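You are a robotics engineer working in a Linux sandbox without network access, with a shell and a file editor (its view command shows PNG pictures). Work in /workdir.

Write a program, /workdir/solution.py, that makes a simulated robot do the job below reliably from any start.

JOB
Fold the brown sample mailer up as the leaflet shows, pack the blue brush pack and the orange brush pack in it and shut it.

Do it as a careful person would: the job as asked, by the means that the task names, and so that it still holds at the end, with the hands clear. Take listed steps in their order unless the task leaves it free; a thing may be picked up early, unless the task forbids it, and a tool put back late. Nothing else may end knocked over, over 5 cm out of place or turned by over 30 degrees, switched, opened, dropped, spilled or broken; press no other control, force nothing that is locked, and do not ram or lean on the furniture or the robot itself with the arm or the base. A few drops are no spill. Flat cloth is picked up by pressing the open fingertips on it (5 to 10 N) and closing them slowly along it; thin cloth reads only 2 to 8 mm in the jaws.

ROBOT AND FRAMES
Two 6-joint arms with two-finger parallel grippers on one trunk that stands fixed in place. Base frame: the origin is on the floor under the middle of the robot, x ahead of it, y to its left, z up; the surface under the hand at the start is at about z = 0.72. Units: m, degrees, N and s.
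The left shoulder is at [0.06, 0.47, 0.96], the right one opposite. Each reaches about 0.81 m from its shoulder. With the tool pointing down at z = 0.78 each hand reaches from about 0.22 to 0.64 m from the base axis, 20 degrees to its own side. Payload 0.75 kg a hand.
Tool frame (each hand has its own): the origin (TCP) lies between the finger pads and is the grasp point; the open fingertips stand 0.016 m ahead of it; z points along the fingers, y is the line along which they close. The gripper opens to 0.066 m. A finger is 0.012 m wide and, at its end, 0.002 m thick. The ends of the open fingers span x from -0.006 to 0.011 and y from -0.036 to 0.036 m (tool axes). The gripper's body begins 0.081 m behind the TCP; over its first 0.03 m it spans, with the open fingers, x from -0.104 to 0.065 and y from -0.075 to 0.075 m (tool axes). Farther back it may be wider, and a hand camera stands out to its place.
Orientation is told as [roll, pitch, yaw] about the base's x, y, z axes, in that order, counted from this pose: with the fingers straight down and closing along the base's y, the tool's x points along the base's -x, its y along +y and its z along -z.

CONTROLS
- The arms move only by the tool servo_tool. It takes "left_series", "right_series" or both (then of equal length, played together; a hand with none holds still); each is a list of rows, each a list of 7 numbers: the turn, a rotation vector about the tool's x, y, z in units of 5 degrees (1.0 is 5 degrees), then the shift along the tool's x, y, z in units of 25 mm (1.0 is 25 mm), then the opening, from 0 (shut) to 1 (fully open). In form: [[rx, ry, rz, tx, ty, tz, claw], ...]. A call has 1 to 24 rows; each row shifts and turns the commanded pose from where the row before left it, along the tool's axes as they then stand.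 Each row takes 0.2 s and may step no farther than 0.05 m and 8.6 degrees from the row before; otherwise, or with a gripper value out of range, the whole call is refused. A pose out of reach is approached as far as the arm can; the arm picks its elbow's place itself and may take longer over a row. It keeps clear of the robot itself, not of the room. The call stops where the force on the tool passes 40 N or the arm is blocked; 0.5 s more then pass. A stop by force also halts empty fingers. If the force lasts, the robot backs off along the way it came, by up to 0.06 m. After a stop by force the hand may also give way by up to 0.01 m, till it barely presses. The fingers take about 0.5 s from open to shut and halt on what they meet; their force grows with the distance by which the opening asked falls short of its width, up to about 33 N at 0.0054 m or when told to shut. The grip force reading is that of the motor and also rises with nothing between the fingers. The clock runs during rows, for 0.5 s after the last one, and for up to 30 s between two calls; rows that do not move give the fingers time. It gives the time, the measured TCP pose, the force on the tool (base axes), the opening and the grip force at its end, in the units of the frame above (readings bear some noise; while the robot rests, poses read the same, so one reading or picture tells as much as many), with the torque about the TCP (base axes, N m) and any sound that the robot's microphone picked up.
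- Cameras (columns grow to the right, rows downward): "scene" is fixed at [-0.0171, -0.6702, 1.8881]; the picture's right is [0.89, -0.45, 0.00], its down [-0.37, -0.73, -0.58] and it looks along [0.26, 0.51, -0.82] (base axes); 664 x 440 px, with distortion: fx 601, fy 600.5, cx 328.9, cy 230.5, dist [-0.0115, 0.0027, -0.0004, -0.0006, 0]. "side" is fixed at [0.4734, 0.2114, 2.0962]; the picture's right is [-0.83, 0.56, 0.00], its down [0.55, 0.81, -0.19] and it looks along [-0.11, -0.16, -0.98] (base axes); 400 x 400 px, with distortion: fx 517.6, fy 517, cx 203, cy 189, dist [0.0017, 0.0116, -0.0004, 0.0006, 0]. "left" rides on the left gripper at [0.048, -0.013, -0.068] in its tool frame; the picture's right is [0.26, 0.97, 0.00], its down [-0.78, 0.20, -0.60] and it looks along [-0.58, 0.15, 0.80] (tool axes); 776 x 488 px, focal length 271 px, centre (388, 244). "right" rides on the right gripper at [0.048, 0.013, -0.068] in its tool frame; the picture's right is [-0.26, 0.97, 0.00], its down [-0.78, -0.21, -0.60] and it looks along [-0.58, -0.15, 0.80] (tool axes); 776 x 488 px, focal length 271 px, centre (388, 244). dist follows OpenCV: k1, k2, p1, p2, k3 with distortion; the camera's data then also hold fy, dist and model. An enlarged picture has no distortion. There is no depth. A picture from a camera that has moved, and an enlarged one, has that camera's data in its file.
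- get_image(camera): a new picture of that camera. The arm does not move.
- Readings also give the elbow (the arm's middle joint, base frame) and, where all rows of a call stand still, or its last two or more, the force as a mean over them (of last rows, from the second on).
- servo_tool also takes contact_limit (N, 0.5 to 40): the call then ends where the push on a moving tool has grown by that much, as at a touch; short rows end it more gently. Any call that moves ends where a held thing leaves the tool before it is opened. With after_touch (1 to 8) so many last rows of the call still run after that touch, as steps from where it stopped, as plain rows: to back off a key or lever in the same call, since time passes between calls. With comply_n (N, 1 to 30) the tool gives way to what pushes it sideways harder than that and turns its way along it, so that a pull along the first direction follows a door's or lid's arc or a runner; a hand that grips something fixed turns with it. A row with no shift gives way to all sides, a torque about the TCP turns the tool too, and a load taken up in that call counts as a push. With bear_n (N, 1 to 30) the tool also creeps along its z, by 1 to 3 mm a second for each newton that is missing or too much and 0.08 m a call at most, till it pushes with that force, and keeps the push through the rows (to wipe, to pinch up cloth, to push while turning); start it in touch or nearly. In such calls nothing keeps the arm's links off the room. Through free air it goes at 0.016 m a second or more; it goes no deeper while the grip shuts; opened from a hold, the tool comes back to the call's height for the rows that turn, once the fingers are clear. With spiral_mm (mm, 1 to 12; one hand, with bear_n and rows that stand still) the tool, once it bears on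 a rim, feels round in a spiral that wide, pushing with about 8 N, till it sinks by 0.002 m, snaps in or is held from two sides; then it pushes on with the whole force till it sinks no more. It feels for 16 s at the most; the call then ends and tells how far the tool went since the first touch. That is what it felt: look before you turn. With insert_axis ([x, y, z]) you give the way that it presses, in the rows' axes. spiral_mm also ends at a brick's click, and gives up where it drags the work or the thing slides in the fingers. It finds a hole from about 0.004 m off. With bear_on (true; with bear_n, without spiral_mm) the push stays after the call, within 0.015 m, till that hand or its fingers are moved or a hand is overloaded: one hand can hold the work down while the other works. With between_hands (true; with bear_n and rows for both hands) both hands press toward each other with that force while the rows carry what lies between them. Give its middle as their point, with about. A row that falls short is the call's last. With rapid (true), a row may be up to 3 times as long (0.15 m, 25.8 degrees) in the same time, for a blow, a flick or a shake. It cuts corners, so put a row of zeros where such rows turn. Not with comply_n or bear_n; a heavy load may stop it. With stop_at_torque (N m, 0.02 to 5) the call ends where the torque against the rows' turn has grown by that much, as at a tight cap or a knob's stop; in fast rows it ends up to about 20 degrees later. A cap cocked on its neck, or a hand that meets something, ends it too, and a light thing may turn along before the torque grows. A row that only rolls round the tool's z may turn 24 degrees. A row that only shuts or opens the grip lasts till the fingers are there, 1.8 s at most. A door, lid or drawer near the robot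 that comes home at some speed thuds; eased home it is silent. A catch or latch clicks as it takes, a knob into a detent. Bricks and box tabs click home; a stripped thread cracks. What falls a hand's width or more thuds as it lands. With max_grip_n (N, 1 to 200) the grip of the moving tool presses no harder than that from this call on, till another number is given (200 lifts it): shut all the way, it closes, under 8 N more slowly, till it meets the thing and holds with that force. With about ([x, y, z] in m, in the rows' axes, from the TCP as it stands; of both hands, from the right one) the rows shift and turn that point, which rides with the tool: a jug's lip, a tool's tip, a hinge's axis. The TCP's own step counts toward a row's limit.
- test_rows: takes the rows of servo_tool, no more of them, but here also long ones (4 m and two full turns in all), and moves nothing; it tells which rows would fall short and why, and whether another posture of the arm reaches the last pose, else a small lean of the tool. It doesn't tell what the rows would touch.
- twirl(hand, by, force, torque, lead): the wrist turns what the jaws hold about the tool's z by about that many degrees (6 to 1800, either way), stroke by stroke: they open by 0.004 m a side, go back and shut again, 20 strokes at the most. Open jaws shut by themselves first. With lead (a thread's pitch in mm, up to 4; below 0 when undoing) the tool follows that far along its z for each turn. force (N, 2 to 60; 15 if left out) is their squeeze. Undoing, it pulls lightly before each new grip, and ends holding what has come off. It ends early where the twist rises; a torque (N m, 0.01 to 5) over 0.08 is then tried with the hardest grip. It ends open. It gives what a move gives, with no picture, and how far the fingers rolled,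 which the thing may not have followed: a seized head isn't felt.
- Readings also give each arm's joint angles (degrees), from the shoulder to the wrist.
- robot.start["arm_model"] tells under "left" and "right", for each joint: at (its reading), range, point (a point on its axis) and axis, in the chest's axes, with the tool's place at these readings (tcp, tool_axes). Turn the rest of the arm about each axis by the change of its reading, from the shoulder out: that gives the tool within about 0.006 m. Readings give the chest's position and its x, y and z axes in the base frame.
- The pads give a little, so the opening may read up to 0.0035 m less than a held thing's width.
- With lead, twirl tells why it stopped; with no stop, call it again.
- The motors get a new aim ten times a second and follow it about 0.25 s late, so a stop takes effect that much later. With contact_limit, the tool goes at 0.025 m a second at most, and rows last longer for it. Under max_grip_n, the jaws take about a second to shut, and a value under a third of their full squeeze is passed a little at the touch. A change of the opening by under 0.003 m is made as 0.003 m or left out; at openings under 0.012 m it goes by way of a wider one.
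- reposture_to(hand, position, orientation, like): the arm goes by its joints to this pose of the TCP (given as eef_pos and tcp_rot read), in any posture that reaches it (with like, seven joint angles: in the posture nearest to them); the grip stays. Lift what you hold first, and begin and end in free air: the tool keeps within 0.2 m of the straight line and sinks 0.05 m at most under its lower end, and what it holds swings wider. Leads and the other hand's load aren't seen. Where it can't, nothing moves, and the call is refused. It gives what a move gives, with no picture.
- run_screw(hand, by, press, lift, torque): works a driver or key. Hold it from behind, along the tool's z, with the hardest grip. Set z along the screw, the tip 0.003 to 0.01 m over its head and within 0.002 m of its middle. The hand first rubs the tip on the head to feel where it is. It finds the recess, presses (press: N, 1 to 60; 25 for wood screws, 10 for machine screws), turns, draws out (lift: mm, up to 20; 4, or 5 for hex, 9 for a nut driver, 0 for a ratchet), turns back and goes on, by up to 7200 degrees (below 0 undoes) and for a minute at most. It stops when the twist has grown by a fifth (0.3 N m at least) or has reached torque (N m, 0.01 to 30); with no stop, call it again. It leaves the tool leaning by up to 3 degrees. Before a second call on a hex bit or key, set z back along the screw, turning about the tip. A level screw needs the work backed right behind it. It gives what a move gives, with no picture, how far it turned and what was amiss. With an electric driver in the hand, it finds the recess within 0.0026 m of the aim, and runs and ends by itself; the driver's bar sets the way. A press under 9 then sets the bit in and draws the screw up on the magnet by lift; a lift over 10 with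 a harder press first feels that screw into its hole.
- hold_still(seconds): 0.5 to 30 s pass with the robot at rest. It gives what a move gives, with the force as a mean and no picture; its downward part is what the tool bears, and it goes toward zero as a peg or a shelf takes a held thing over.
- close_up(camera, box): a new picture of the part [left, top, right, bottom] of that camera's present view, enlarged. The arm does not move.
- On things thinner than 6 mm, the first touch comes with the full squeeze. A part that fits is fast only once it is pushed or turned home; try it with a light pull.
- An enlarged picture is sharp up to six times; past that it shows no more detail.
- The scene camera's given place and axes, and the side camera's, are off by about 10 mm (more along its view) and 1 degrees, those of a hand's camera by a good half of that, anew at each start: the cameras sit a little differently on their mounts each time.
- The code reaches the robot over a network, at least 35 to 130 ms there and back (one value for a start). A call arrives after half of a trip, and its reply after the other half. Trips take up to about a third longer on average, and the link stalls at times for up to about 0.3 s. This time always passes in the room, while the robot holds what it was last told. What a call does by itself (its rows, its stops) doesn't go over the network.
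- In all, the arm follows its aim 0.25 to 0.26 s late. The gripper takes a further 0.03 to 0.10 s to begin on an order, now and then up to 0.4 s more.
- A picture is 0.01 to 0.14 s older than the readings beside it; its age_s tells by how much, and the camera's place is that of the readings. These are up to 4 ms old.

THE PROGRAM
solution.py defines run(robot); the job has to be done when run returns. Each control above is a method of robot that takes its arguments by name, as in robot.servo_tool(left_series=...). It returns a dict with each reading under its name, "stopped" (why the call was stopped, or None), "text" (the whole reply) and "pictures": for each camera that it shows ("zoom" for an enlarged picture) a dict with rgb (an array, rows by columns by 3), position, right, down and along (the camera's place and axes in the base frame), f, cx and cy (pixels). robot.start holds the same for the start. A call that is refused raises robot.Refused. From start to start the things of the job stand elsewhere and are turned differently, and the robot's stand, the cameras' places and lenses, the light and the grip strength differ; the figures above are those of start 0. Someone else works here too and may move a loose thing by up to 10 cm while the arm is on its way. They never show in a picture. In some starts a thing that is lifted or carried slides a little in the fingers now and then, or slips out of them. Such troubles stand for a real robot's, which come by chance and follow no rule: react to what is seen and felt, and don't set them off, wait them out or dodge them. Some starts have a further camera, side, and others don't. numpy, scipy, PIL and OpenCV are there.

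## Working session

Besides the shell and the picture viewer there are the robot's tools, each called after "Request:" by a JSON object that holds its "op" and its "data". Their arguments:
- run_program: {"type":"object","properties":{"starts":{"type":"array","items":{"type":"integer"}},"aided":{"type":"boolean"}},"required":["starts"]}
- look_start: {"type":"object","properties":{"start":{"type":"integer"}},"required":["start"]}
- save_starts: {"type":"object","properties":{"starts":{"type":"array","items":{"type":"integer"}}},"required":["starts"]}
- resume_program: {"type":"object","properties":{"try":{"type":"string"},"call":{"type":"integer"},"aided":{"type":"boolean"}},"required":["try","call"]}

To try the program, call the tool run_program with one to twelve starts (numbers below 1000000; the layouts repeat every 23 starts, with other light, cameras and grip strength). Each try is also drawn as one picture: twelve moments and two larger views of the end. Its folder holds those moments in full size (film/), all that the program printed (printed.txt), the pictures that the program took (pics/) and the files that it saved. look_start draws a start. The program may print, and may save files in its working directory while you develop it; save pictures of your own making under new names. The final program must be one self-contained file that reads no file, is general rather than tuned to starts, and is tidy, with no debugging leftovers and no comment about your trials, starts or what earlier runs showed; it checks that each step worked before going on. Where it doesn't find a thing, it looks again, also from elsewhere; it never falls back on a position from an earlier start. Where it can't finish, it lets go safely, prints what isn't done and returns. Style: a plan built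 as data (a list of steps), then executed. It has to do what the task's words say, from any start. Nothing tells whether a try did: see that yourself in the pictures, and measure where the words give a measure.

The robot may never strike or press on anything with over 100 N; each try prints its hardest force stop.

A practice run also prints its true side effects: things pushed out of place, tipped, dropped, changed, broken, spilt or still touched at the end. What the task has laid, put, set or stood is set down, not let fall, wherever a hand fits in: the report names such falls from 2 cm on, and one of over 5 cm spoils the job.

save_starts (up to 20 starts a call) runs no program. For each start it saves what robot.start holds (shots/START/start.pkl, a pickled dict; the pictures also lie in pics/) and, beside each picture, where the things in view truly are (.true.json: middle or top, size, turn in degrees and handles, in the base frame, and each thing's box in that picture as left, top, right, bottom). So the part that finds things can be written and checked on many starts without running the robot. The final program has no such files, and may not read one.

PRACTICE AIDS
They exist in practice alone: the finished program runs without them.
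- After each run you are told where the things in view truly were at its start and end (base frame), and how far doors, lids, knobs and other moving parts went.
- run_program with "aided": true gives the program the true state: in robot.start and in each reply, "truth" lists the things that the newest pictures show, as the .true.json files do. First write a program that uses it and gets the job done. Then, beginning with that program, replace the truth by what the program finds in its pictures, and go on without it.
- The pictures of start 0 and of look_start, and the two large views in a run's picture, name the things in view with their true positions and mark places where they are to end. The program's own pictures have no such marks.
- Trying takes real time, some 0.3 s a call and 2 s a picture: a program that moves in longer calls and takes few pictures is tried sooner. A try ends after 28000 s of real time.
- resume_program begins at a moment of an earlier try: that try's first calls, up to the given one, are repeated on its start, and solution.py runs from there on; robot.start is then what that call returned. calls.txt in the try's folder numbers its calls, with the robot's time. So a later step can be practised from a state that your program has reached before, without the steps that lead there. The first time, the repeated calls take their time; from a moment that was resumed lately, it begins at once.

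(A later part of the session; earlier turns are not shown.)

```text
truly, at the start (base frame, m): brown sample mailer middle [0.406, 0.164, 0.721], turned -86.0 degrees; blue brush pack middle [0.485, -0.27, 0.733], turned -178.0 degrees; brown sample mailer inside top [0.41, 0.165, 0.723], turned -86.0 degrees; orange brush pack middle [0.482, -0.19, 0.733], turned -178.0 degrees; brown sample mailer front wall middle [0.323, 0.158, 0.721], turned to 0.0 degrees (shut 90.0, open 0.0); brown sample mailer back wall middle [0.489, 0.171, 0.721], turned to -0.0 degrees (shut 90.0, open 0.0); brown sample mailer right outer wall middle [0.415, 0.04, 0.721], turned to -0.0 degrees (shut 90.0, open 0.0); brown sample mailer right front ear middle [0.333, 0.046, 0.721], turned to -0.0 degrees (shut 90.0, open 0.0); brown sample mailer right back ear middle [0.496, 0.058, 0.721], turned to 0.0 degrees (shut 90.0, open 0.0); brown sample mailer left outer wall middle [0.396, 0.289, 0.721], turned to -0.0 degrees (shut 90.0, open 0.0); brown sample mailer right wall top middle [0.418, 0.005, 0.721], turned to -0.0 degrees (shut 90.0, open 0.0); brown sample mailer left front ear middle [0.316, 0.27, 0.721], turned to -0.0 degrees (shut 90.0, open 0.0); brown sample mailer left back ear middle [0.479, 0.283, 0.721], turned to 0.0 degrees (shut 90.0, open 0.0); brown sample mailer right inner wall middle [0.42, -0.029, 0.721], turned to -0.0 degrees (shut 90.0, open 0.0); brown sample mailer left wall top middle [0.394, 0.324, 0.721], turned to -0.0 degrees (shut 90.0, open 0.0); brown sample mailer lid middle [0.57, 0.177, 0.721], turned to -0.0 degrees (shut 90.0, open 0.0)
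truly, at the end (base frame, m): brown sample mailer middle [0.334, 0.156, 0.721], turned -85.0 degrees; blue brush pack middle [0.364, 0.161, 0.732], turned -85.0 degrees; brown sample mailer inside top [0.338, 0.157, 0.723], turned -85.0 degrees; orange brush pack middle [0.329, 0.155, 0.741], turned -85.0 degrees; brown sample mailer left wall top middle [0.326, 0.246, 0.785], turned to 83.0 degrees (shut 90.0, open 0.0); brown sample mailer lid middle [0.334, 0.156, 0.782], turned to 91.5 degrees (shut 90.0, open 0.0); brown sample mailer left lid wing middle [0.328, 0.236, 0.759], turned to 94.6 degrees (shut 90.0, open 0.0); brown sample mailer left inner wall middle [0.326, 0.242, 0.755], turned to 96.3 degrees (shut 90.0, open 0.0); brown sample mailer left outer wall middle [0.326, 0.249, 0.753], turned to 89.6 degrees (shut 90.0, open 0.0); brown sample mailer left back ear middle [0.354, 0.248, 0.751], turned to 89.5 degrees (shut 90.0, open 0.0); brown sample mailer left front ear middle [0.297, 0.243, 0.752], turned to 89.4 degrees (shut 90.0, open 0.0); brown sample mailer back wall middle [0.385, 0.161, 0.753], turned to 91.2 degrees (shut 90.0, open 0.0); brown sample mailer front wall middle [0.282, 0.152, 0.753], turned to 89.2 degrees (shut 90.0, open 0.0); brown sample mailer tuck flap middle [0.285, 0.152, 0.752], turned to 88.1 degrees (shut 90.0, open 0.0); brown sample mailer right wall top middle [0.342, 0.066, 0.785], turned to 82.0 degrees (shut 90.0, open 0.0); black sample tray middle [0.483, -0.23, 0.724], turned 92.0 degrees
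truly, parts that move: brown sample mailer front wall turns from 90 (shut) to 0 (open) degrees: 0 at the start, 0 to 127.2 on the way, 89.2 at the end; brown sample mailer back wall turns from 90 (shut) to 0 (open) degrees: -0 at the start, -0 to 145.4 on the way, 91.2 at the end; brown sample mailer right outer wall turns from 90 (shut) to 0 (open) degrees: -0 at the start, -3.3 to 90.6 on the way, 89.6 at the end; brown sample mailer right front ear turns from 90 (shut) to 0 (open) degrees: -0 at the start, -0 to 159.9 on the way, 89.5 at the end; brown sample mailer right back ear turns from 90 (shut) to 0 (open) degrees: 0 at the start, -21.1 to 158 on the way, 89.4 at the end; brown sample mailer left outer wall turns from 90 (shut) to 0 (open) degrees: -0 at the start, -2.1 to 90.6 on the way, 89.6 at the end; brown sample mailer right wall top turns from 90 (shut) to 0 (open) degrees: -0 at the start, -0.4 to 99.1 on the way, 82 at the end; brown sample mailer left front ear turns from 90 (shut) to 0 (open) degrees: -0 at the start, -0.1 to 154.5 on the way, 89.4 at the end
find the mailer and the tray
fold the front wall up
lift a back ear
raise the back wall
crease the back wall
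bring the mailer near
turn the right back ear in
turn the left back ear in
turn the left front ear in
shift the mailer for its right side
turn the right front ear in
raise the right outer wall
draw the mailer near
raise the left outer wall
roll the left wall in
roll the right wall in
make room for packing
pack the blue brush pack
push the blue brush pack to the back
pack the orange brush pack
fold the tuck flap
fold the right wing
fold the left wing
shut the lid
The mailer is packed and shut.

start 158: the program ran to its end; ended at 1310 s after 615 calls; force stops 0; side effects: none; picture: runs/064_start158/film.png
truly, at the start (base frame, m): brown sample mailer middle [0.354, 0.311, 0.721], turned -110.0 degrees; blue brush pack middle [0.492, -0.053, 0.733], turned 57.0 degrees; brown sample mailer inside top [0.358, 0.31, 0.723], turned -110.0 degrees; orange brush pack middle [0.559, -0.096, 0.733], turned 57.0 degrees; brown sample mailer left outer wall middle [0.396, 0.429, 0.721], turned to -0.0 degrees (shut 90.0, open 0.0); brown sample mailer left back ear middle [0.469, 0.389, 0.721], turned to 0.0 degrees (shut 90.0, open 0.0); brown sample mailer left wall top middle [0.408, 0.461, 0.721], turned to -0.0 degrees (shut 90.0, open 0.0); brown sample mailer left front ear middle [0.315, 0.444, 0.721], turned to -0.0 degrees (shut 90.0, open 0.0); brown sample mailer left inner wall middle [0.42, 0.493, 0.721], turned to -0.0 degrees (shut 90.0, open 0.0); brown sample mailer back wall middle [0.432, 0.283, 0.721], turned to -0.0 degrees (shut 90.0, open 0.0); brown sample mailer front wall middle [0.276, 0.339, 0.721], turned to 0.0 degrees (shut 90.0, open 0.0); brown sample mailer left lid wing middle [0.544, 0.354, 0.721], turned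 to 0.0 degrees (shut 90.0, open 0.0); brown sample mailer lid middle [0.509, 0.255, 0.721], turned to -0.0 degrees (shut 90.0, open 0.0); black sample tray middle [0.526, -0.075, 0.724], turned -33.0 degrees; brown sample mailer right inner wall middle [0.289, 0.129, 0.721], turned to -0.0 degrees (shut 90.0, open 0.0); brown sample mailer right back ear middle [0.393, 0.178, 0.721], turned to 0.0 degrees (shut 90.0, open 0.0)
truly, at the end (base frame, m): brown sample mailer middle [0.328, 0.158, 0.721], turned -83.0 degrees; blue brush pack middle [0.359, 0.159, 0.732], turned 96.0 degrees; brown sample mailer inside top [0.332, 0.158, 0.723], turned -83.0 degrees; orange brush pack middle [0.321, 0.157, 0.74], turned 96.0 degrees; brown sample mailer left wall top middle [0.318, 0.247, 0.785], turned to 81.4 degrees (shut 90.0, open 0.0); brown sample mailer left back ear middle [0.346, 0.25, 0.751], turned to 89.5 degrees (shut 90.0, open 0.0)
truly, parts that move: brown sample mailer left outer wall turns from 90 (shut) to 0 (open) degrees: -0 at the start, -1.3 to 90.5 on the way, 89.6 at the end; brown sample mailer left back ear turns from 90 (shut) to 0 (open) degrees: 0 at the start, -27.4 to 162.3 on the way, 89.5 at the end; brown sample mailer left wall top turns from 90 (shut) to 0 (open) degrees: -0 at the start, -0.1 to 98.6 on the way, 81.4 at the end; brown sample mailer left front ear turns from 90 (shut) to 0 (open) degrees: -0 at the start, -0.5 to 157.2 on the way, 89.5 at the end; brown sample mailer left inner wall turns from 90 (shut) to 0 (open) degrees: -0 at the start, -0 to 110.5 on the way, 97.8 at the end; brown sample mailer back wall turns from 90 (shut) to 0 (open) degrees: -0 at the start, -0.1 to 147.8 on the way, 91.2 at the end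; brown sample mailer front wall turns from 90 (shut) to 0 (open) degrees: 0 at the start, 0 to 123.6 on the way, 89.2 at the end; brown sample mailer left lid wing turns from 90 (shut) to 0 (open) degrees: 0 at the start, 0 to 160.7 on the way, 93.9 at the end
find the mailer and the tray
fold the front wall up
lift a back ear
raise the back wall
crease the back wall
  not yet
bring the mailer near
turn the right back ear in
turn the left back ear in
turn the left front ear in
shift the mailer for its right side
turn the right front ear in
raise the right outer wall
draw the mailer near
raise the left outer wall
roll the left wall in
roll the right wall in
make room for packing
pack the blue brush pack
push the blue brush pack to the back
pack the orange brush pack
fold the tuck flap
fold the right wing
fold the left wing
shut the lid
The mailer is packed and shut.

start 159: the program ran to its end; ended at 1309 s after 619 calls; force stops 0; side effects: none; picture: runs/064_start159/film.png
truly, at the start (base frame, m): brown sample mailer middle [0.309, 0.159, 0.721], turned -76.0 degrees; blue brush pack middle [0.461, -0.159, 0.733], turned -50.0 degrees; brown sample mailer inside top [0.312, 0.16, 0.723], turned -76.0 degrees; orange brush pack middle [0.4, -0.21, 0.733], turned -50.0 degrees; brown sample mailer lid middle [0.468, 0.198, 0.721], turned to -0.0 degrees (shut 90.0, open 0.0); brown sample mailer back wall middle [0.389, 0.179, 0.721], turned to -0.0 degrees (shut 90.0, open 0.0); brown sample mailer left lid wing middle [0.444, 0.3, 0.721], turned to 0.0 degrees (shut 90.0, open 0.0); brown sample mailer left back ear middle [0.361, 0.288, 0.721], turned to 0.0 degrees (shut 90.0, open 0.0); brown sample mailer tuck flap middle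 [0.544, 0.216, 0.721], turned to -0.0 degrees (shut 90.0, open 0.0); brown sample mailer right lid wing middle [0.493, 0.095, 0.721], turned to 0.0 degrees (shut 90.0, open 0.0); brown sample mailer right back ear middle [0.414, 0.069, 0.721], turned to 0.0 degrees (shut 90.0, open 0.0); brown sample mailer left outer wall middle [0.279, 0.28, 0.721], turned to -0.0 degrees (shut 90.0, open 0.0); brown sample mailer right inner wall middle [0.354, -0.029, 0.721], turned to -0.0 degrees (shut 90.0, open 0.0); brown sample mailer right wall top middle [0.346, 0.004, 0.721], turned to -0.0 degrees (shut 90.0, open 0.0); brown sample mailer left wall top middle [0.271, 0.314, 0.721], turned to -0.0 degrees (shut 90.0, open 0.0); brown sample mailer right outer wall middle [0.338, 0.037, 0.721], turned to -0.0 degrees (shut 90.0, open 0.0)
truly, at the end (base frame, m): brown sample mailer middle [0.334, 0.149, 0.721], turned -83.0 degrees; blue brush pack middle [0.364, 0.154, 0.732], turned -83.0 degrees; brown sample mailer inside top [0.338, 0.149, 0.723], turned -83.0 degrees; orange brush pack middle [0.326, 0.151, 0.74], turned -83.0 degrees
truly, parts that move: brown sample mailer lid turns from 90 (shut) to 0 (open) degrees: -0 at the start, -6.8 to 91.5 on the way, 91.5 at the end; brown sample mailer back wall turns from 90 (shut) to 0 (open) degrees: -0 at the start, -0.1 to 146.1 on the way, 91.2 at the end; brown sample mailer left lid wing turns from 90 (shut) to 0 (open) degrees: 0 at the start, 0 to 162.1 on the way, 95.1 at the end; brown sample mailer left back ear turns from 90 (shut) to 0 (open) degrees: 0 at the start, -23.6 to 158.7 on the way, 89.5 at the end; brown sample mailer tuck flap turns from 90 (shut) to 0 (open) degrees: -0 at the start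, -1.4 to 126.9 on the way, 88.1 at the end; brown sample mailer right lid wing turns from 90 (shut) to 0 (open) degrees: 0 at the start, 0 to 164.7 on the way, 94.5 at the end; brown sample mailer right back ear turns from 90 (shut) to 0 (open) degrees: 0 at the start, -22.7 to 162.9 on the way, 89.4 at the end; brown sample mailer left outer wall turns from 90 (shut) to 0 (open) degrees: -0 at the start, -2.4 to 90.5 on the way, 89.6 at the end
find the mailer and the tray
fold the front wall up
lift a back ear
raise the back wall
crease the back wall
bring the mailer near
turn the right back ear in
turn the left back ear in
turn the left front ear in
shift the mailer for its right side
turn the right front ear in
raise the right outer wall
draw the mailer near
raise the left outer wall
roll the left wall in
roll the right wall in
make room for packing
pack the blue brush pack
push the blue brush pack to the back
pack the orange brush pack
fold the tuck flap
fold the right wing
fold the left wing
shut the lid
The mailer is packed and shut.

start 140: the program ran to its end; ended at 1223 s after 567 calls; force stops 0; side effects: none; picture: runs/064_start140/film.png
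truly, at the start (base frame, m): brown sample mailer middle [0.348, 0.292, 0.721], turned -112.0 degrees; blue brush pack middle [0.432, -0.065, 0.733], turned -10.0 degrees; brown sample mailer inside top [0.352, 0.291, 0.723], turned -112.0 degrees; orange brush pack middle [0.418, -0.144, 0.733], turned -10.0 degrees; brown sample mailer left back ear middle [0.466, 0.366, 0.721], turned to 0.0 degrees (shut 90.0, open 0.0); brown sample mailer back wall middle [0.425, 0.261, 0.721], turned to -0.0 degrees (shut 90.0, open 0.0); brown sample mailer left outer wall middle [0.395, 0.408, 0.721], turned to -0.0 degrees (shut 90.0, open 0.0); brown sample mailer left lid wing middle [0.54, 0.328, 0.721], turned to 0.0 degrees (shut 90.0, open 0.0); brown sample mailer left wall top middle [0.408, 0.441, 0.721], turned to -0.0 degrees (shut 90.0, open 0.0); brown sample mailer lid middle [0.501, 0.231, 0.721], turned to -0.0 degrees (shut 90.0, open 0.0); brown sample mailer left inner wall middle [0.421, 0.472, 0.721], turned to -0.0 degrees (shut 90.0, open 0.0); brown sample mailer left front ear middle [0.315, 0.427, 0.721], turned to -0.0 degrees (shut 90.0, open 0.0); brown sample mailer front wall middle [0.272, 0.323, 0.721], turned to 0.0 degrees (shut 90.0, open 0.0); brown sample mailer right back ear middle [0.382, 0.157, 0.721], turned to 0.0 degrees (shut 90.0, open 0.0); brown sample mailer tuck flap middle [0.573, 0.202, 0.721], turned to -0.0 degrees (shut 90.0, open 0.0); brown sample mailer right lid wing middle [0.461, 0.133, 0.721], turned to 0.0 degrees (shut 90.0, open 0.0)
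truly, at the end (base frame, m): brown sample mailer middle [0.335, 0.158, 0.721], turned -85.0 degrees; blue brush pack middle [0.365, 0.162, 0.732], turned 95.0 degrees; brown sample mailer inside top [0.339, 0.159, 0.723], turned -85.0 degrees; orange brush pack middle [0.328, 0.163, 0.741], turned -85.0 degrees; brown sample mailer left wall top middle [0.328, 0.248, 0.785], turned to 80.9 degrees (shut 90.0, open 0.0); mailer leaflet middle [0.733, 0.274, 0.853], turned -92.0 degrees; brown sample mailer left back ear middle [0.356, 0.251, 0.751], turned to 89.5 degrees (shut 90.0, open 0.0)
truly, parts that move: brown sample mailer left back ear turns from 90 (shut) to 0 (open) degrees: 0 at the start, -20.2 to 156.4 on the way, 89.5 at the end; brown sample mailer back wall turns from 90 (shut) to 0 (open) degrees: -0 at the start, -0 to 144.7 on the way, 91.2 at the end; brown sample mailer left outer wall turns from 90 (shut) to 0 (open) degrees: -0 at the start, -2.4 to 90.4 on the way, 89.6 at the end; brown sample mailer left lid wing turns from 90 (shut) to 0 (open) degrees: 0 at the start, 0 to 160.5 on the way, 94 at the end; brown sample mailer left wall top turns from 90 (shut) to 0 (open) degrees: -0 at the start, -0 to 97 on the way, 80.9 at the end; brown sample mailer lid turns from 90 (shut) to 0 (open) degrees: -0 at the start, -5.9 to 91.5 on the way, 91.5 at the end; brown sample mailer left inner wall turns from 90 (shut) to 0 (open) degrees: -0 at the start, -0 to 109.8 on the way, 98.4 at the end; brown sample mailer left front ear turns from 90 (shut) to 0 (open) degrees: -0 at the start, -0 to 152.5 on the way, 89.5 at the end
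find the mailer and the tray
fold the front wall up
lift a back ear
raise the back wall
crease the back wall
bring the mailer near
turn the right back ear in
turn the left back ear in
turn the left front ear in
shift the mailer for its right side
turn the right front ear in
raise the right outer wall
draw the mailer near
raise the left outer wall
roll the left wall in
roll the right wall in
make room for packing
pack the blue brush pack
push the blue brush pack to the back
pack the orange brush pack
fold the tuck flap
fold the right wing
fold the left wing
shut the lid
The mailer is packed and shut.

start 143: the program ran to its end; ended at 1397 s after 658 calls; force stops 0; side effects: none; picture: runs/064_start143/film.png
truly, at the start (base frame, m): brown sample mailer middle [0.321, 0.132, 0.721], turned -107.0 degrees; blue brush pack middle [0.418, -0.19, 0.733], turned 144.0 degrees; brown sample mailer inside top [0.325, 0.131, 0.723], turned -107.0 degrees; orange brush pack middle [0.465, -0.126, 0.733], turned 144.0 degrees; black sample tray middle [0.441, -0.158, 0.724], turned 54.0 degrees; brown sample mailer back wall middle [0.401, 0.108, 0.721], turned to -0.0 degrees (shut 90.0, open 0.0); brown sample mailer front wall middle [0.242, 0.157, 0.721], turned to 0.0 degrees (shut 90.0, open 0.0); brown sample mailer right outer wall middle [0.285, 0.013, 0.721], turned to -0.0 degrees (shut 90.0, open 0.0); brown sample mailer left outer wall middle [0.358, 0.252, 0.721], turned to -0.0 degrees (shut 90.0, open 0.0); brown sample mailer right back ear middle [0.366, 0.001, 0.721], turned to 0.0 degrees (shut 90.0, open 0.0); brown sample mailer left back ear middle [0.432, 0.216, 0.721], turned to 0.0 degrees (shut 90.0, open 0.0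); brown sample mailer right front ear middle [0.21, 0.049, 0.721], turned to -0.0 degrees (shut 90.0, open 0.0); brown sample mailer left front ear middle [0.276, 0.264, 0.721], turned to -0.0 degrees (shut 90.0, open 0.0); brown sample mailer right lid wing middle [0.448, -0.016, 0.721], turned to 0.0 degrees (shut 90.0, open 0.0); brown sample mailer right wall top middle [0.275, -0.021, 0.721], turned to -0.0 degrees (shut 90.0, open 0.0); brown sample mailer lid middle [0.478, 0.084, 0.721], turned to -0.0 degrees (shut 90.0, open 0.0)
truly, at the end (base frame, m): brown sample mailer middle [0.337, 0.164, 0.721], turned -84.0 degrees; blue brush pack middle [0.368, 0.168, 0.732], turned 96.0 degrees; orange brush pack middle [0.33, 0.165, 0.74], turned 96.0 degrees; brown sample mailer left wall top middle [0.328, 0.253, 0.785], turned to 78.6 degrees (shut 90.0, open 0.0); brown sample mailer lid middle [0.338, 0.164, 0.782], turned to 91.5 degrees (shut 90.0, open 0.0); brown sample mailer left lid wing middle [0.331, 0.244, 0.759], turned to 93.9 degrees (shut 90.0, open 0.0); brown sample mailer left inner wall middle [0.329, 0.25, 0.755], turned to 100.6 degrees (shut 90.0, open 0.0); brown sample mailer left outer wall middle [0.328, 0.257, 0.753], turned to 89.7 degrees (shut 90.0, open 0.0); brown sample mailer left back ear middle [0.356, 0.256, 0.751], turned to 89.5 degrees (shut 90.0, open 0.0); brown sample mailer left front ear middle [0.299, 0.25, 0.752], turned to 89.5 degrees (shut 90.0, open 0.0); brown sample mailer back wall middle [0.388, 0.169, 0.753], turned to 91.2 degrees (shut 90.0, open 0.0); brown sample mailer front wall middle [0.286, 0.158, 0.753], turned to 89.2 degrees (shut 90.0, open 0.0); brown sample mailer tuck flap middle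 [0.289, 0.159, 0.752], turned to 88.1 degrees (shut 90.0, open 0.0); brown sample mailer right wall top middle [0.347, 0.074, 0.785], turned to 81.1 degrees (shut 90.0, open 0.0); brown sample mailer right lid wing middle [0.347, 0.084, 0.759], turned to 95.0 degrees (shut 90.0, open 0.0); brown sample mailer right inner wall middle [0.346, 0.078, 0.755], turned to 98.2 degrees (shut 90.0, open 0.0)
truly, parts that move: brown sample mailer back wall turns from 90 (shut) to 0 (open) degrees: -0 at the start, -0.6 to 142.9 on the way, 91.2 at the end; brown sample mailer front wall turns from 90 (shut) to 0 (open) degrees: 0 at the start, 0 to 125.5 on the way, 89.2 at the end; brown sample mailer right outer wall turns from 90 (shut) to 0 (open) degrees: -0 at the start, -1.5 to 90.4 on the way, 89.6 at the end; brown sample mailer left outer wall turns from 90 (shut) to 0 (open) degrees: -0 at the start, -1.8 to 90.5 on the way, 89.7 at the end; brown sample mailer right back ear turns from 90 (shut) to 0 (open) degrees: 0 at the start, -14 to 155 on the way, 89.5 at the end; brown sample mailer left back ear turns from 90 (shut) to 0 (open) degrees: 0 at the start, -16.2 to 158.2 on the way, 89.5 at the end; brown sample mailer right front ear turns from 90 (shut) to 0 (open) degrees: -0 at the start, -0 to 154.5 on the way, 89.5 at the end; brown sample mailer left front ear turns from 90 (shut) to 0 (open) degrees: -0 at the start, -0 to 160.8 on the way, 89.5 at the end
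find the mailer and the tray
fold the front wall up
  stopped: no way for the left hand
lift a back ear
raise the back wall
crease the back wall
bring the mailer near
turn the right back ear in
turn the left back ear in
turn the left front ear in
shift the mailer for its right side
turn the right front ear in
raise the right outer wall
draw the mailer near
raise the left outer wall
roll the left wall in
roll the right wall in
make room for packing
pack the blue brush pack
push the blue brush pack to the back
pack the orange brush pack
fold the tuck flap
fold the right wing
fold the left wing
shut the lid
The mailer is packed and shut.

start 148: the program ran to its end; ended at 1261 s after 580 calls; force stops 0; side effects: none; picture: runs/064_start148/film.png
truly, at the start (base frame, m): brown sample mailer middle [0.342, 0.155, 0.721], turned -82.0 degrees; blue brush pack middle [0.382, -0.258, 0.733], turned 80.0 degrees; brown sample mailer inside top [0.346, 0.155, 0.723], turned -82.0 degrees; orange brush pack middle [0.461, -0.272, 0.733], turned 80.0 degrees; black sample tray middle [0.421, -0.265, 0.724], turned -10.0 degrees; brown sample mailer right front ear middle [0.277, 0.032, 0.721], turned to -0.0 degrees (shut 90.0, open 0.0); brown sample mailer front wall middle [0.26, 0.143, 0.721], turned to 0.0 degrees (shut 90.0, open 0.0); brown sample mailer right inner wall middle [0.369, -0.037, 0.721], turned to -0.0 degrees (shut 90.0, open 0.0); brown sample mailer right outer wall middle [0.359, 0.031, 0.721], turned to -0.0 degrees (shut 90.0, open 0.0); brown sample mailer right wall top middle [0.364, -0.004, 0.721], turned to -0.0 degrees (shut 90.0, open 0.0); brown sample mailer right back ear middle [0.438, 0.055, 0.721],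 turned to 0.0 degrees (shut 90.0, open 0.0); brown sample mailer back wall middle [0.424, 0.166, 0.721], turned to -0.0 degrees (shut 90.0, open 0.0); brown sample mailer left front ear middle [0.245, 0.255, 0.721], turned to -0.0 degrees (shut 90.0, open 0.0); brown sample mailer left outer wall middle [0.324, 0.278, 0.721], turned to -0.0 degrees (shut 90.0, open 0.0); brown sample mailer left wall top middle [0.319, 0.313, 0.721], turned to -0.0 degrees (shut 90.0, open 0.0); brown sample mailer left back ear middle [0.407, 0.278, 0.721], turned to 0.0 degrees (shut 90.0, open 0.0)
truly, at the end (base frame, m): brown sample mailer middle [0.331, 0.149, 0.721], turned -83.0 degrees; blue brush pack middle [0.361, 0.155, 0.732], turned 97.0 degrees; brown sample mailer inside top [0.335, 0.149, 0.723], turned -83.0 degrees; orange brush pack middle [0.325, 0.151, 0.741], turned 97.0 degrees; brown sample mailer left wall top middle [0.321, 0.239, 0.785], turned to 80.3 degrees (shut 90.0, open 0.0); brown sample mailer left back ear middle [0.349, 0.242, 0.751], turned to 89.5 degrees (shut 90.0, open 0.0); brown sample mailer left lid wing middle [0.323, 0.229, 0.759], turned to 94.3 degrees (shut 90.0, open 0.0); brown sample mailer left outer wall middle [0.32, 0.242, 0.753], turned to 89.6 degrees (shut 90.0, open 0.0); brown sample mailer left inner wall middle [0.321, 0.235, 0.755], turned to 99.0 degrees (shut 90.0, open 0.0); brown sample mailer left front ear middle [0.291, 0.235, 0.752], turned to 89.5 degrees (shut 90.0, open 0.0); brown sample mailer lid middle [0.331, 0.149, 0.782], turned to 91.5 degrees (shut 90.0, open 0.0); brown sample mailer back wall middle [0.382, 0.155, 0.753], turned to 91.2 degrees (shut 90.0, open 0.0); brown sample mailer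 tuck flap middle [0.283, 0.143, 0.752], turned to 88.1 degrees (shut 90.0, open 0.0); brown sample mailer front wall middle [0.28, 0.143, 0.753], turned to 89.2 degrees (shut 90.0, open 0.0); blue work t-shirt middle [0.454, 0.653, 0.774], its own corners (two of the hem, then the upper outer ends) [[0.493, 0.732, 0.722], [0.453, 0.688, 0.721], [0.401, 0.737, 0.746], [0.437, 0.73, 0.721]], the middle of its top edge [0.447, 0.637, 0.813], 10% lying open; black sample tray middle [0.421, -0.265, 0.724], turned -10.0 degrees
truly, parts that move: brown sample mailer right front ear turns from 90 (shut) to 0 (open) degrees: -0 at the start, -1.3 to 155.7 on the way, 89.4 at the end; brown sample mailer front wall turns from 90 (shut) to 0 (open) degrees: 0 at the start, 0 to 128.4 on the way, 89.2 at the end; brown sample mailer right inner wall turns from 90 (shut) to 0 (open) degrees: -0 at the start, -0.3 to 109.2 on the way, 92.3 at the end; brown sample mailer right outer wall turns from 90 (shut) to 0 (open) degrees: -0 at the start, -1.5 to 90.4 on the way, 89.6 at the end; brown sample mailer right wall top turns from 90 (shut) to 0 (open) degrees: -0 at the start, -0.5 to 99.3 on the way, 87.1 at the end; brown sample mailer right back ear turns from 90 (shut) to 0 (open) degrees: 0 at the start, -20 to 157 on the way, 89.4 at the end; brown sample mailer back wall turns from 90 (shut) to 0 (open) degrees: -0 at the start, -0 to 145.1 on the way, 91.2 at the end; brown sample mailer left front ear turns from 90 (shut) to 0 (open) degrees: -0 at the start, -1.3 to 166.6 on the way, 89.5 at the end
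find the mailer and the tray
fold the front wall up
lift a back ear
raise the back wall
crease the back wall
bring the mailer near
turn the right back ear in
turn the left back ear in
turn the left front ear in
shift the mailer for its right side
turn the right front ear in
raise the right outer wall
draw the mailer near
raise the left outer wall
roll the left wall in
roll the right wall in
make room for packing
pack the blue brush pack
push the blue brush pack to the back
pack the orange brush pack
fold the tuck flap
fold the right wing
fold the left wing
shut the lid
The mailer is packed and shut.

start 149: the program ran to its end; ended at 1351 s after 622 calls; force stops 1, the hardest at 40 N; side effects: none; picture: runs/064_start149/film.png
truly, at the start (base frame, m): brown sample mailer middle [0.322, 0.207, 0.721], turned -103.0 degrees; blue brush pack middle [0.394, -0.184, 0.733], turned 171.0 degrees; brown sample mailer inside top [0.326, 0.206, 0.723], turned -103.0 degrees; orange brush pack middle [0.406, -0.105, 0.733], turned 171.0 degrees; brown sample mailer left back ear middle [0.427, 0.297, 0.721], turned to 0.0 degrees (shut 90.0, open 0.0); brown sample mailer left outer wall middle [0.351, 0.328, 0.721], turned to -0.0 degrees (shut 90.0, open 0.0); brown sample mailer left wall top middle [0.359, 0.362, 0.721], turned to -0.0 degrees (shut 90.0, open 0.0); brown sample mailer left inner wall middle [0.367, 0.395, 0.721], turned to -0.0 degrees (shut 90.0, open 0.0); brown sample mailer left lid wing middle [0.506, 0.271, 0.721], turned to 0.0 degrees (shut 90.0, open 0.0); brown sample mailer back wall middle [0.403, 0.188, 0.721], turned to -0.0 degrees (shut 90.0, open 0.0); brown sample mailer left front ear middle [0.269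, 0.335, 0.721], turned to -0.0 degrees (shut 90.0, open 0.0); brown sample mailer lid middle [0.482, 0.169, 0.721], turned to -0.0 degrees (shut 90.0, open 0.0); black sample tray middle [0.4, -0.145, 0.724], turned 81.0 degrees; brown sample mailer right inner wall middle [0.277, 0.018, 0.721], turned to -0.0 degrees (shut 90.0, open 0.0); brown sample mailer front wall middle [0.241, 0.226, 0.721], turned to 0.0 degrees (shut 90.0, open 0.0); brown sample mailer right wall top middle [0.285, 0.051, 0.721], turned to -0.0 degrees (shut 90.0, open 0.0)
truly, at the end (base frame, m): brown sample mailer middle [0.34, 0.144, 0.721], turned -86.0 degrees; blue brush pack middle [0.369, 0.149, 0.732], turned -85.0 degrees; brown sample mailer inside top [0.344, 0.144, 0.723], turned -86.0 degrees; orange brush pack middle [0.334, 0.148, 0.741], turned 95.0 degrees; brown sample mailer left wall top middle [0.334, 0.234, 0.785], turned to 80.9 degrees (shut 90.0, open 0.0); brown sample mailer left back ear middle [0.363, 0.236, 0.751], turned to 89.5 degrees (shut 90.0, open 0.0); brown sample mailer left lid wing middle [0.337, 0.224, 0.759], turned to 95.1 degrees (shut 90.0, open 0.0); brown sample mailer left outer wall middle [0.334, 0.237, 0.753], turned to 89.6 degrees (shut 90.0, open 0.0); brown sample mailer left inner wall middle [0.335, 0.23, 0.755], turned to 98.4 degrees (shut 90.0, open 0.0); brown sample mailer left front ear middle [0.305, 0.232, 0.752], turned to 89.5 degrees (shut 90.0, open 0.0); brown sample mailer lid middle [0.341, 0.144, 0.782], turned to 91.5 degrees (shut 90.0, open 0.0); brown sample mailer back wall middle [0.391, 0.147, 0.753], turned to 91.2 degrees (shut 90.0, open 0.0); brown sample mailer tuck flap middle [0.292, 0.141,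 0.752], turned to 88.1 degrees (shut 90.0, open 0.0); brown sample mailer front wall middle [0.289, 0.14, 0.753], turned to 89.2 degrees (shut 90.0, open 0.0); brown sample mailer right wall top middle [0.346, 0.054, 0.785], turned to 82.7 degrees (shut 90.0, open 0.0)
truly, parts that move: brown sample mailer left back ear turns from 90 (shut) to 0 (open) degrees: 0 at the start, -19.5 to 158.2 on the way, 89.5 at the end; brown sample mailer left outer wall turns from 90 (shut) to 0 (open) degrees: -0 at the start, -1.6 to 90.6 on the way, 89.6 at the end; brown sample mailer left wall top turns from 90 (shut) to 0 (open) degrees: -0 at the start, -0 to 95.1 on the way, 80.9 at the end; brown sample mailer left inner wall turns from 90 (shut) to 0 (open) degrees: -0 at the start, -0.1 to 110.6 on the way, 98.4 at the end; brown sample mailer left lid wing turns from 90 (shut) to 0 (open) degrees: 0 at the start, 0 to 162.1 on the way, 95.1 at the end; brown sample mailer back wall turns from 90 (shut) to 0 (open) degrees: -0 at the start, -0 to 144.3 on the way, 91.2 at the end; brown sample mailer left front ear turns from 90 (shut) to 0 (open) degrees: -0 at the start, -0 to 153.4 on the way, 89.5 at the end; brown sample mailer lid turns from 90 (shut) to 0 (open) degrees: -0 at the start, -5 to 91.5 on the way, 91.5 at the end
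find the mailer and the tray
fold the front wall up
  stopped: stopped in row 2 (left hand): the force on the tool passed its limit at 40 N (the readings are from after the stop); the commanded pose is now the measured one
lift a back ear
raise the back wall
crease the back wall
bring the mailer near
turn the right back ear in
turn the left back ear in
turn the left front ear in
shift the mailer for its right side
turn the right front ear in
raise the right outer wall
draw the mailer near
raise the left outer wall
roll the left wall in
roll the right wall in
make room for packing
pack the blue brush pack
push the blue brush pack to the back
pack the orange brush pack
fold the tuck flap
fold the right wing
fold the left wing
shut the lid
The mailer is packed and shut.

start 151: the program ran to its end; ended at 1244 s after 575 calls; force stops 0; side effects: none; picture: runs/064_start151/film.png
truly, at the start (base frame, m): brown sample mailer middle [0.382, 0.165, 0.721], turned -64.0 degrees; blue brush pack middle [0.421, -0.214, 0.733], turned 57.0 degrees; brown sample mailer inside top [0.386, 0.167, 0.723], turned -64.0 degrees; orange brush pack middle [0.488, -0.257, 0.733], turned 57.0 degrees; brown sample mailer front wall middle [0.308, 0.128, 0.721], turned to 0.0 degrees (shut 90.0, open 0.0); brown sample mailer left front ear middle [0.259, 0.23, 0.721], turned to -0.0 degrees (shut 90.0, open 0.0); brown sample mailer right front ear middle [0.358, 0.028, 0.721], turned to -0.0 degrees (shut 90.0, open 0.0); brown sample mailer left outer wall middle [0.327, 0.277, 0.721], turned to -0.0 degrees (shut 90.0, open 0.0); brown sample mailer right outer wall middle [0.437, 0.052, 0.721], turned to -0.0 degrees (shut 90.0, open 0.0); brown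 sample mailer back wall middle [0.457, 0.201, 0.721], turned to -0.0 degrees (shut 90.0, open 0.0); brown sample mailer left wall top middle [0.312, 0.308, 0.721], turned to -0.0 degrees (shut 90.0, open 0.0); brown sample mailer right wall top middle [0.452, 0.021, 0.721], turned to -0.0 degrees (shut 90.0, open 0.0); brown sample mailer left back ear middle [0.406, 0.302, 0.721], turned to 0.0 degrees (shut 90.0, open 0.0); brown sample mailer right back ear middle [0.505, 0.099, 0.721], turned to 0.0 degrees (shut 90.0, open 0.0); brown sample mailer left inner wall middle [0.297, 0.339, 0.721], turned to -0.0 degrees (shut 90.0, open 0.0); brown sample mailer right inner wall middle [0.467, -0.009, 0.721], turned to -0.0 degrees (shut 90.0, open 0.0)
truly, at the end (base frame, m): brown sample mailer middle [0.336, 0.161, 0.721], turned -82.0 degrees; blue brush pack middle [0.366, 0.169, 0.732], turned 98.0 degrees; brown sample mailer inside top [0.34, 0.162, 0.723], turned -82.0 degrees; orange brush pack middle [0.329, 0.163, 0.741], turned 98.0 degrees; black sample tray middle [0.454, -0.236, 0.724], turned -33.0 degrees; brown sample mailer left wall top middle [0.323, 0.251, 0.785], turned to 82.0 degrees (shut 90.0, open 0.0); brown sample mailer lid middle [0.336, 0.161, 0.782], turned to 91.5 degrees (shut 90.0, open 0.0); brown sample mailer left lid wing middle [0.326, 0.241, 0.759], turned to 94.6 degrees (shut 90.0, open 0.0)
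truly, parts that move: brown sample mailer front wall turns from 90 (shut) to 0 (open) degrees: 0 at the start, 0 to 126.6 on the way, 89.2 at the end; brown sample mailer left front ear turns from 90 (shut) to 0 (open) degrees: -0 at the start, -0 to 164.2 on the way, 89.5 at the end; brown sample mailer right front ear turns from 90 (shut) to 0 (open) degrees: -0 at the start, -0 to 155.2 on the way, 89.4 at the end; brown sample mailer left outer wall turns from 90 (shut) to 0 (open) degrees: -0 at the start, -0.5 to 90.6 on the way, 89.6 at the end; brown sample mailer right outer wall turns from 90 (shut) to 0 (open) degrees: -0 at the start, -2.9 to 90.4 on the way, 89.6 at the end; brown sample mailer back wall turns from 90 (shut) to 0 (open) degrees: -0 at the start, -0 to 146.1 on the way, 91.2 at the end; brown sample mailer left wall top turns from 90 (shut) to 0 (open) degrees: -0 at the start, -0 to 98 on the way, 82 at the end; brown sample mailer right wall top turns from 90 (shut) to 0 (open) degrees: -0 at the start, -0.3 to 99.4 on the way, 86.4 at the end
find the mailer and the tray
fold the front wall up
lift a back ear
raise the back wall
crease the back wall
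bring the mailer near
turn the right back ear in
turn the left back ear in
turn the left front ear in
shift the mailer for its right side
turn the right front ear in
raise the right outer wall
draw the mailer near
raise the left outer wall
roll the left wall in
roll the right wall in
make room for packing
pack the blue brush pack
push the blue brush pack to the back
pack the orange brush pack
fold the tuck flap
fold the right wing
fold the left wing
shut the lid
The mailer is packed and shut.

start 153: the program ran to its end; ended at 1255 s after 577 calls; force stops 0; side effects: none; picture: runs/064_start153/film.png
truly, at the start (base frame, m): brown sample mailer middle [0.373, 0.281, 0.721], turned -94.0 degrees; blue brush pack middle [0.473, -0.163, 0.733], turned 158.0 degrees; brown sample mailer inside top [0.377, 0.28, 0.723], turned -94.0 degrees; orange brush pack middle [0.503, -0.089, 0.733], turned 158.0 degrees; brown sample mailer front wall middle [0.291, 0.286, 0.721], turned to 0.0 degrees (shut 90.0, open 0.0); brown sample mailer back wall middle [0.456, 0.275, 0.721], turned to -0.0 degrees (shut 90.0, open 0.0); brown sample mailer left outer wall middle [0.381, 0.405, 0.721], turned to -0.0 degrees (shut 90.0, open 0.0); brown sample mailer right inner wall middle [0.361, 0.087, 0.721], turned to -0.0 degrees (shut 90.0, open 0.0); brown sample mailer left front ear middle [0.299, 0.398, 0.721], turned to -0.0 degrees (shut 90.0, open 0.0); brown sample mailer right outer wall middle [0.366, 0.156, 0.721], turned to -0.0 degrees (shut 90.0, open 0.0); brown sample mailer right front ear middle [0.285, 0.173, 0.721], turned to -0.0 degrees (shut 90.0, open 0.0); brown sample mailer left back ear middle [0.462, 0.388, 0.721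], turned to 0.0 degrees (shut 90.0, open 0.0); brown sample mailer right back ear middle [0.448, 0.163, 0.721], turned to 0.0 degrees (shut 90.0, open 0.0); brown sample mailer left wall top middle [0.383, 0.44, 0.721], turned to -0.0 degrees (shut 90.0, open 0.0); brown sample mailer right wall top middle [0.363, 0.121, 0.721], turned to -0.0 degrees (shut 90.0, open 0.0); black sample tray middle [0.488, -0.126, 0.724], turned 68.0 degrees
truly, at the end (base frame, m): brown sample mailer middle [0.345, 0.16, 0.721], turned -88.0 degrees; blue brush pack middle [0.375, 0.156, 0.732], turned -89.0 degrees; brown sample mailer inside top [0.349, 0.16, 0.723], turned -88.0 degrees; orange brush pack middle [0.338, 0.154, 0.741], turned -89.0 degrees; brown sample mailer left wall top middle [0.342, 0.25, 0.785], turned to 81.1 degrees (shut 90.0, open 0.0); brown sample mailer lid middle [0.345, 0.16, 0.782], turned to 91.5 degrees (shut 90.0, open 0.0); brown sample mailer left lid wing middle [0.344, 0.24, 0.759], turned to 94.7 degrees (shut 90.0, open 0.0); brown sample mailer left inner wall middle [0.342, 0.246, 0.755], turned to 98.2 degrees (shut 90.0, open 0.0); brown sample mailer left outer wall middle [0.342, 0.253, 0.753], turned to 89.6 degrees (shut 90.0, open 0.0); brown sample mailer left front ear middle [0.313, 0.249, 0.752], turned to 89.5 degrees (shut 90.0, open 0.0); brown sample mailer back wall middle [0.396, 0.161, 0.753], turned to 91.2 degrees (shut 90.0, open 0.0); brown sample mailer front wall middle [0.293, 0.158, 0.753], turned to 89.2 degrees (shut 90.0, open 0.0); brown sample mailer tuck flap middle [0.296, 0.158, 0.752], turned to 88.1 degrees (shut 90.0, open 0.0); brown sample mailer right wall top middle [0.348, 0.07, 0.785],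 turned to 81.7 degrees (shut 90.0, open 0.0); brown sample mailer right lid wing middle [0.349, 0.08, 0.759], turned to 95.4 degrees (shut 90.0, open 0.0); brown sample mailer right inner wall middle [0.347, 0.074, 0.755], turned to 97.6 degrees (shut 90.0, open 0.0)
truly, parts that move: brown sample mailer front wall turns from 90 (shut) to 0 (open) degrees: 0 at the start, 0 to 125.5 on the way, 89.2 at the end; brown sample mailer back wall turns from 90 (shut) to 0 (open) degrees: -0 at the start, -0 to 145.9 on the way, 91.2 at the end; brown sample mailer left outer wall turns from 90 (shut) to 0 (open) degrees: -0 at the start, -1.7 to 90.7 on the way, 89.6 at the end; brown sample mailer right inner wall turns from 90 (shut) to 0 (open) degrees: -0 at the start, -0 to 111 on the way, 97.6 at the end; brown sample mailer left front ear turns from 90 (shut) to 0 (open) degrees: -0 at the start, -0 to 167.9 on the way, 89.5 at the end; brown sample mailer right outer wall turns from 90 (shut) to 0 (open) degrees: -0 at the start, -2.8 to 90.4 on the way, 89.6 at the end; brown sample mailer right front ear turns from 90 (shut) to 0 (open) degrees: -0 at the start, -0 to 157.8 on the way, 89.5 at the end; brown sample mailer left back ear turns from 90 (shut) to 0 (open) degrees: 0 at the start, -23.3 to 160 on the way, 89.5 at the end
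find the mailer and the tray
fold the front wall up
lift a back ear
raise the back wall
crease the back wall
bring the mailer near
turn the right back ear in
turn the left back ear in
turn the left front ear in
shift the mailer for its right side
turn the right front ear in
raise the right outer wall
draw the mailer near
raise the left outer wall
roll the left wall in
roll the right wall in
make room for packing
pack the blue brush pack
push the blue brush pack to the back
pack the orange brush pack
fold the tuck flap
fold the right wing
fold the left wing
shut the lid
The mailer is packed and shut.

start 155: the program ran to its end; ended at 1290 s after 600 calls; force stops 0; side effects: none; picture: runs/064_start155/film.png
truly, at the start (base frame, m): brown sample mailer middle [0.442, 0.205, 0.721], turned -72.0 degrees; blue brush pack middle [0.534, -0.186, 0.733], turned 120.0 degrees; brown sample mailer inside top [0.446, 0.206, 0.723], turned -72.0 degrees; orange brush pack middle [0.603, -0.146, 0.733], turned 120.0 degrees; brown sample mailer front wall middle [0.363, 0.179, 0.721], turned to 0.0 degrees (shut 90.0, open 0.0); brown sample mailer back wall middle [0.521, 0.231, 0.721], turned to -0.0 degrees (shut 90.0, open 0.0); brown sample mailer left outer wall middle [0.403, 0.324, 0.721], turned to -0.0 degrees (shut 90.0, open 0.0); brown sample mailer left front ear middle [0.329, 0.287, 0.721], turned to -0.0 degrees (shut 90.0, open 0.0); brown sample mailer left back ear middle [0.484, 0.338, 0.721], turned to 0.0 degrees (shut 90.0, open 0.0); brown sample mailer right outer wall middle [0.481, 0.086, 0.721], turned to -0.0 degrees (shut 90.0, open 0.0); brown sample mailer right front ear middle [0.399, 0.073, 0.721], turned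 to -0.0 degrees (shut 90.0, open 0.0); brown sample mailer left wall top middle [0.392, 0.357, 0.721], turned to -0.0 degrees (shut 90.0, open 0.0); brown sample mailer right back ear middle [0.554, 0.124, 0.721], turned to 0.0 degrees (shut 90.0, open 0.0); brown sample mailer lid middle [0.598, 0.257, 0.721], turned to -0.0 degrees (shut 90.0, open 0.0); brown sample mailer right wall top middle [0.492, 0.053, 0.721], turned to -0.0 degrees (shut 90.0, open 0.0); brown sample mailer left inner wall middle [0.381, 0.389, 0.721], turned to -0.0 degrees (shut 90.0, open 0.0)
truly, at the end (base frame, m): brown sample mailer middle [0.337, 0.156, 0.721], turned -83.0 degrees; blue brush pack middle [0.367, 0.161, 0.732], turned 97.0 degrees; orange brush pack middle [0.329, 0.154, 0.74], turned 97.0 degrees; brown sample mailer left wall top middle [0.326, 0.245, 0.785], turned to 81.9 degrees (shut 90.0, open 0.0); brown sample mailer left back ear middle [0.355, 0.248, 0.751], turned to 89.5 degrees (shut 90.0, open 0.0); brown sample mailer left lid wing middle [0.329, 0.235, 0.759], turned to 94.5 degrees (shut 90.0, open 0.0); brown sample mailer left outer wall middle [0.326, 0.248, 0.753], turned to 89.6 degrees (shut 90.0, open 0.0); brown sample mailer left inner wall middle [0.327, 0.241, 0.755], turned to 97.4 degrees (shut 90.0, open 0.0)
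truly, parts that move: brown sample mailer front wall turns from 90 (shut) to 0 (open) degrees: 0 at the start, 0 to 133.4 on the way, 89.2 at the end; brown sample mailer back wall turns from 90 (shut) to 0 (open) degrees: -0 at the start, -0 to 148.2 on the way, 91.2 at the end; brown sample mailer left outer wall turns from 90 (shut) to 0 (open) degrees: -0 at the start, -2 to 90.5 on the way, 89.6 at the end; brown sample mailer left front ear turns from 90 (shut) to 0 (open) degrees: -0 at the start, -1.5 to 162.1 on the way, 89.5 at the end; brown sample mailer left back ear turns from 90 (shut) to 0 (open) degrees: 0 at the start, -28.1 to 163.8 on the way, 89.5 at the end; brown sample mailer right outer wall turns from 90 (shut) to 0 (open) degrees: -0 at the start, -1.8 to 90.5 on the way, 89.6 at the end; brown sample mailer right front ear turns from 90 (shut) to 0 (open) degrees: -0 at the start, -0 to 158.8 on the way, 89.4 at the end; brown sample mailer left wall top turns from 90 (shut) to 0 (open) degrees: -0 at the start, -0 to 98.7 on the way, 81.9 at the end
find the mailer and the tray
fold the front wall up
lift a back ear
raise the back wall
crease the back wall
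bring the mailer near
turn the right back ear in
turn the left back ear in
turn the left front ear in
shift the mailer for its right side
turn the right front ear in
raise the right outer wall
draw the mailer near
raise the left outer wall
roll the left wall in
roll the right wall in
make room for packing
pack the blue brush pack
push the blue brush pack to the back
pack the orange brush pack
fold the tuck flap
fold the right wing
fold the left wing
shut the lid
The mailer is packed and shut.
```

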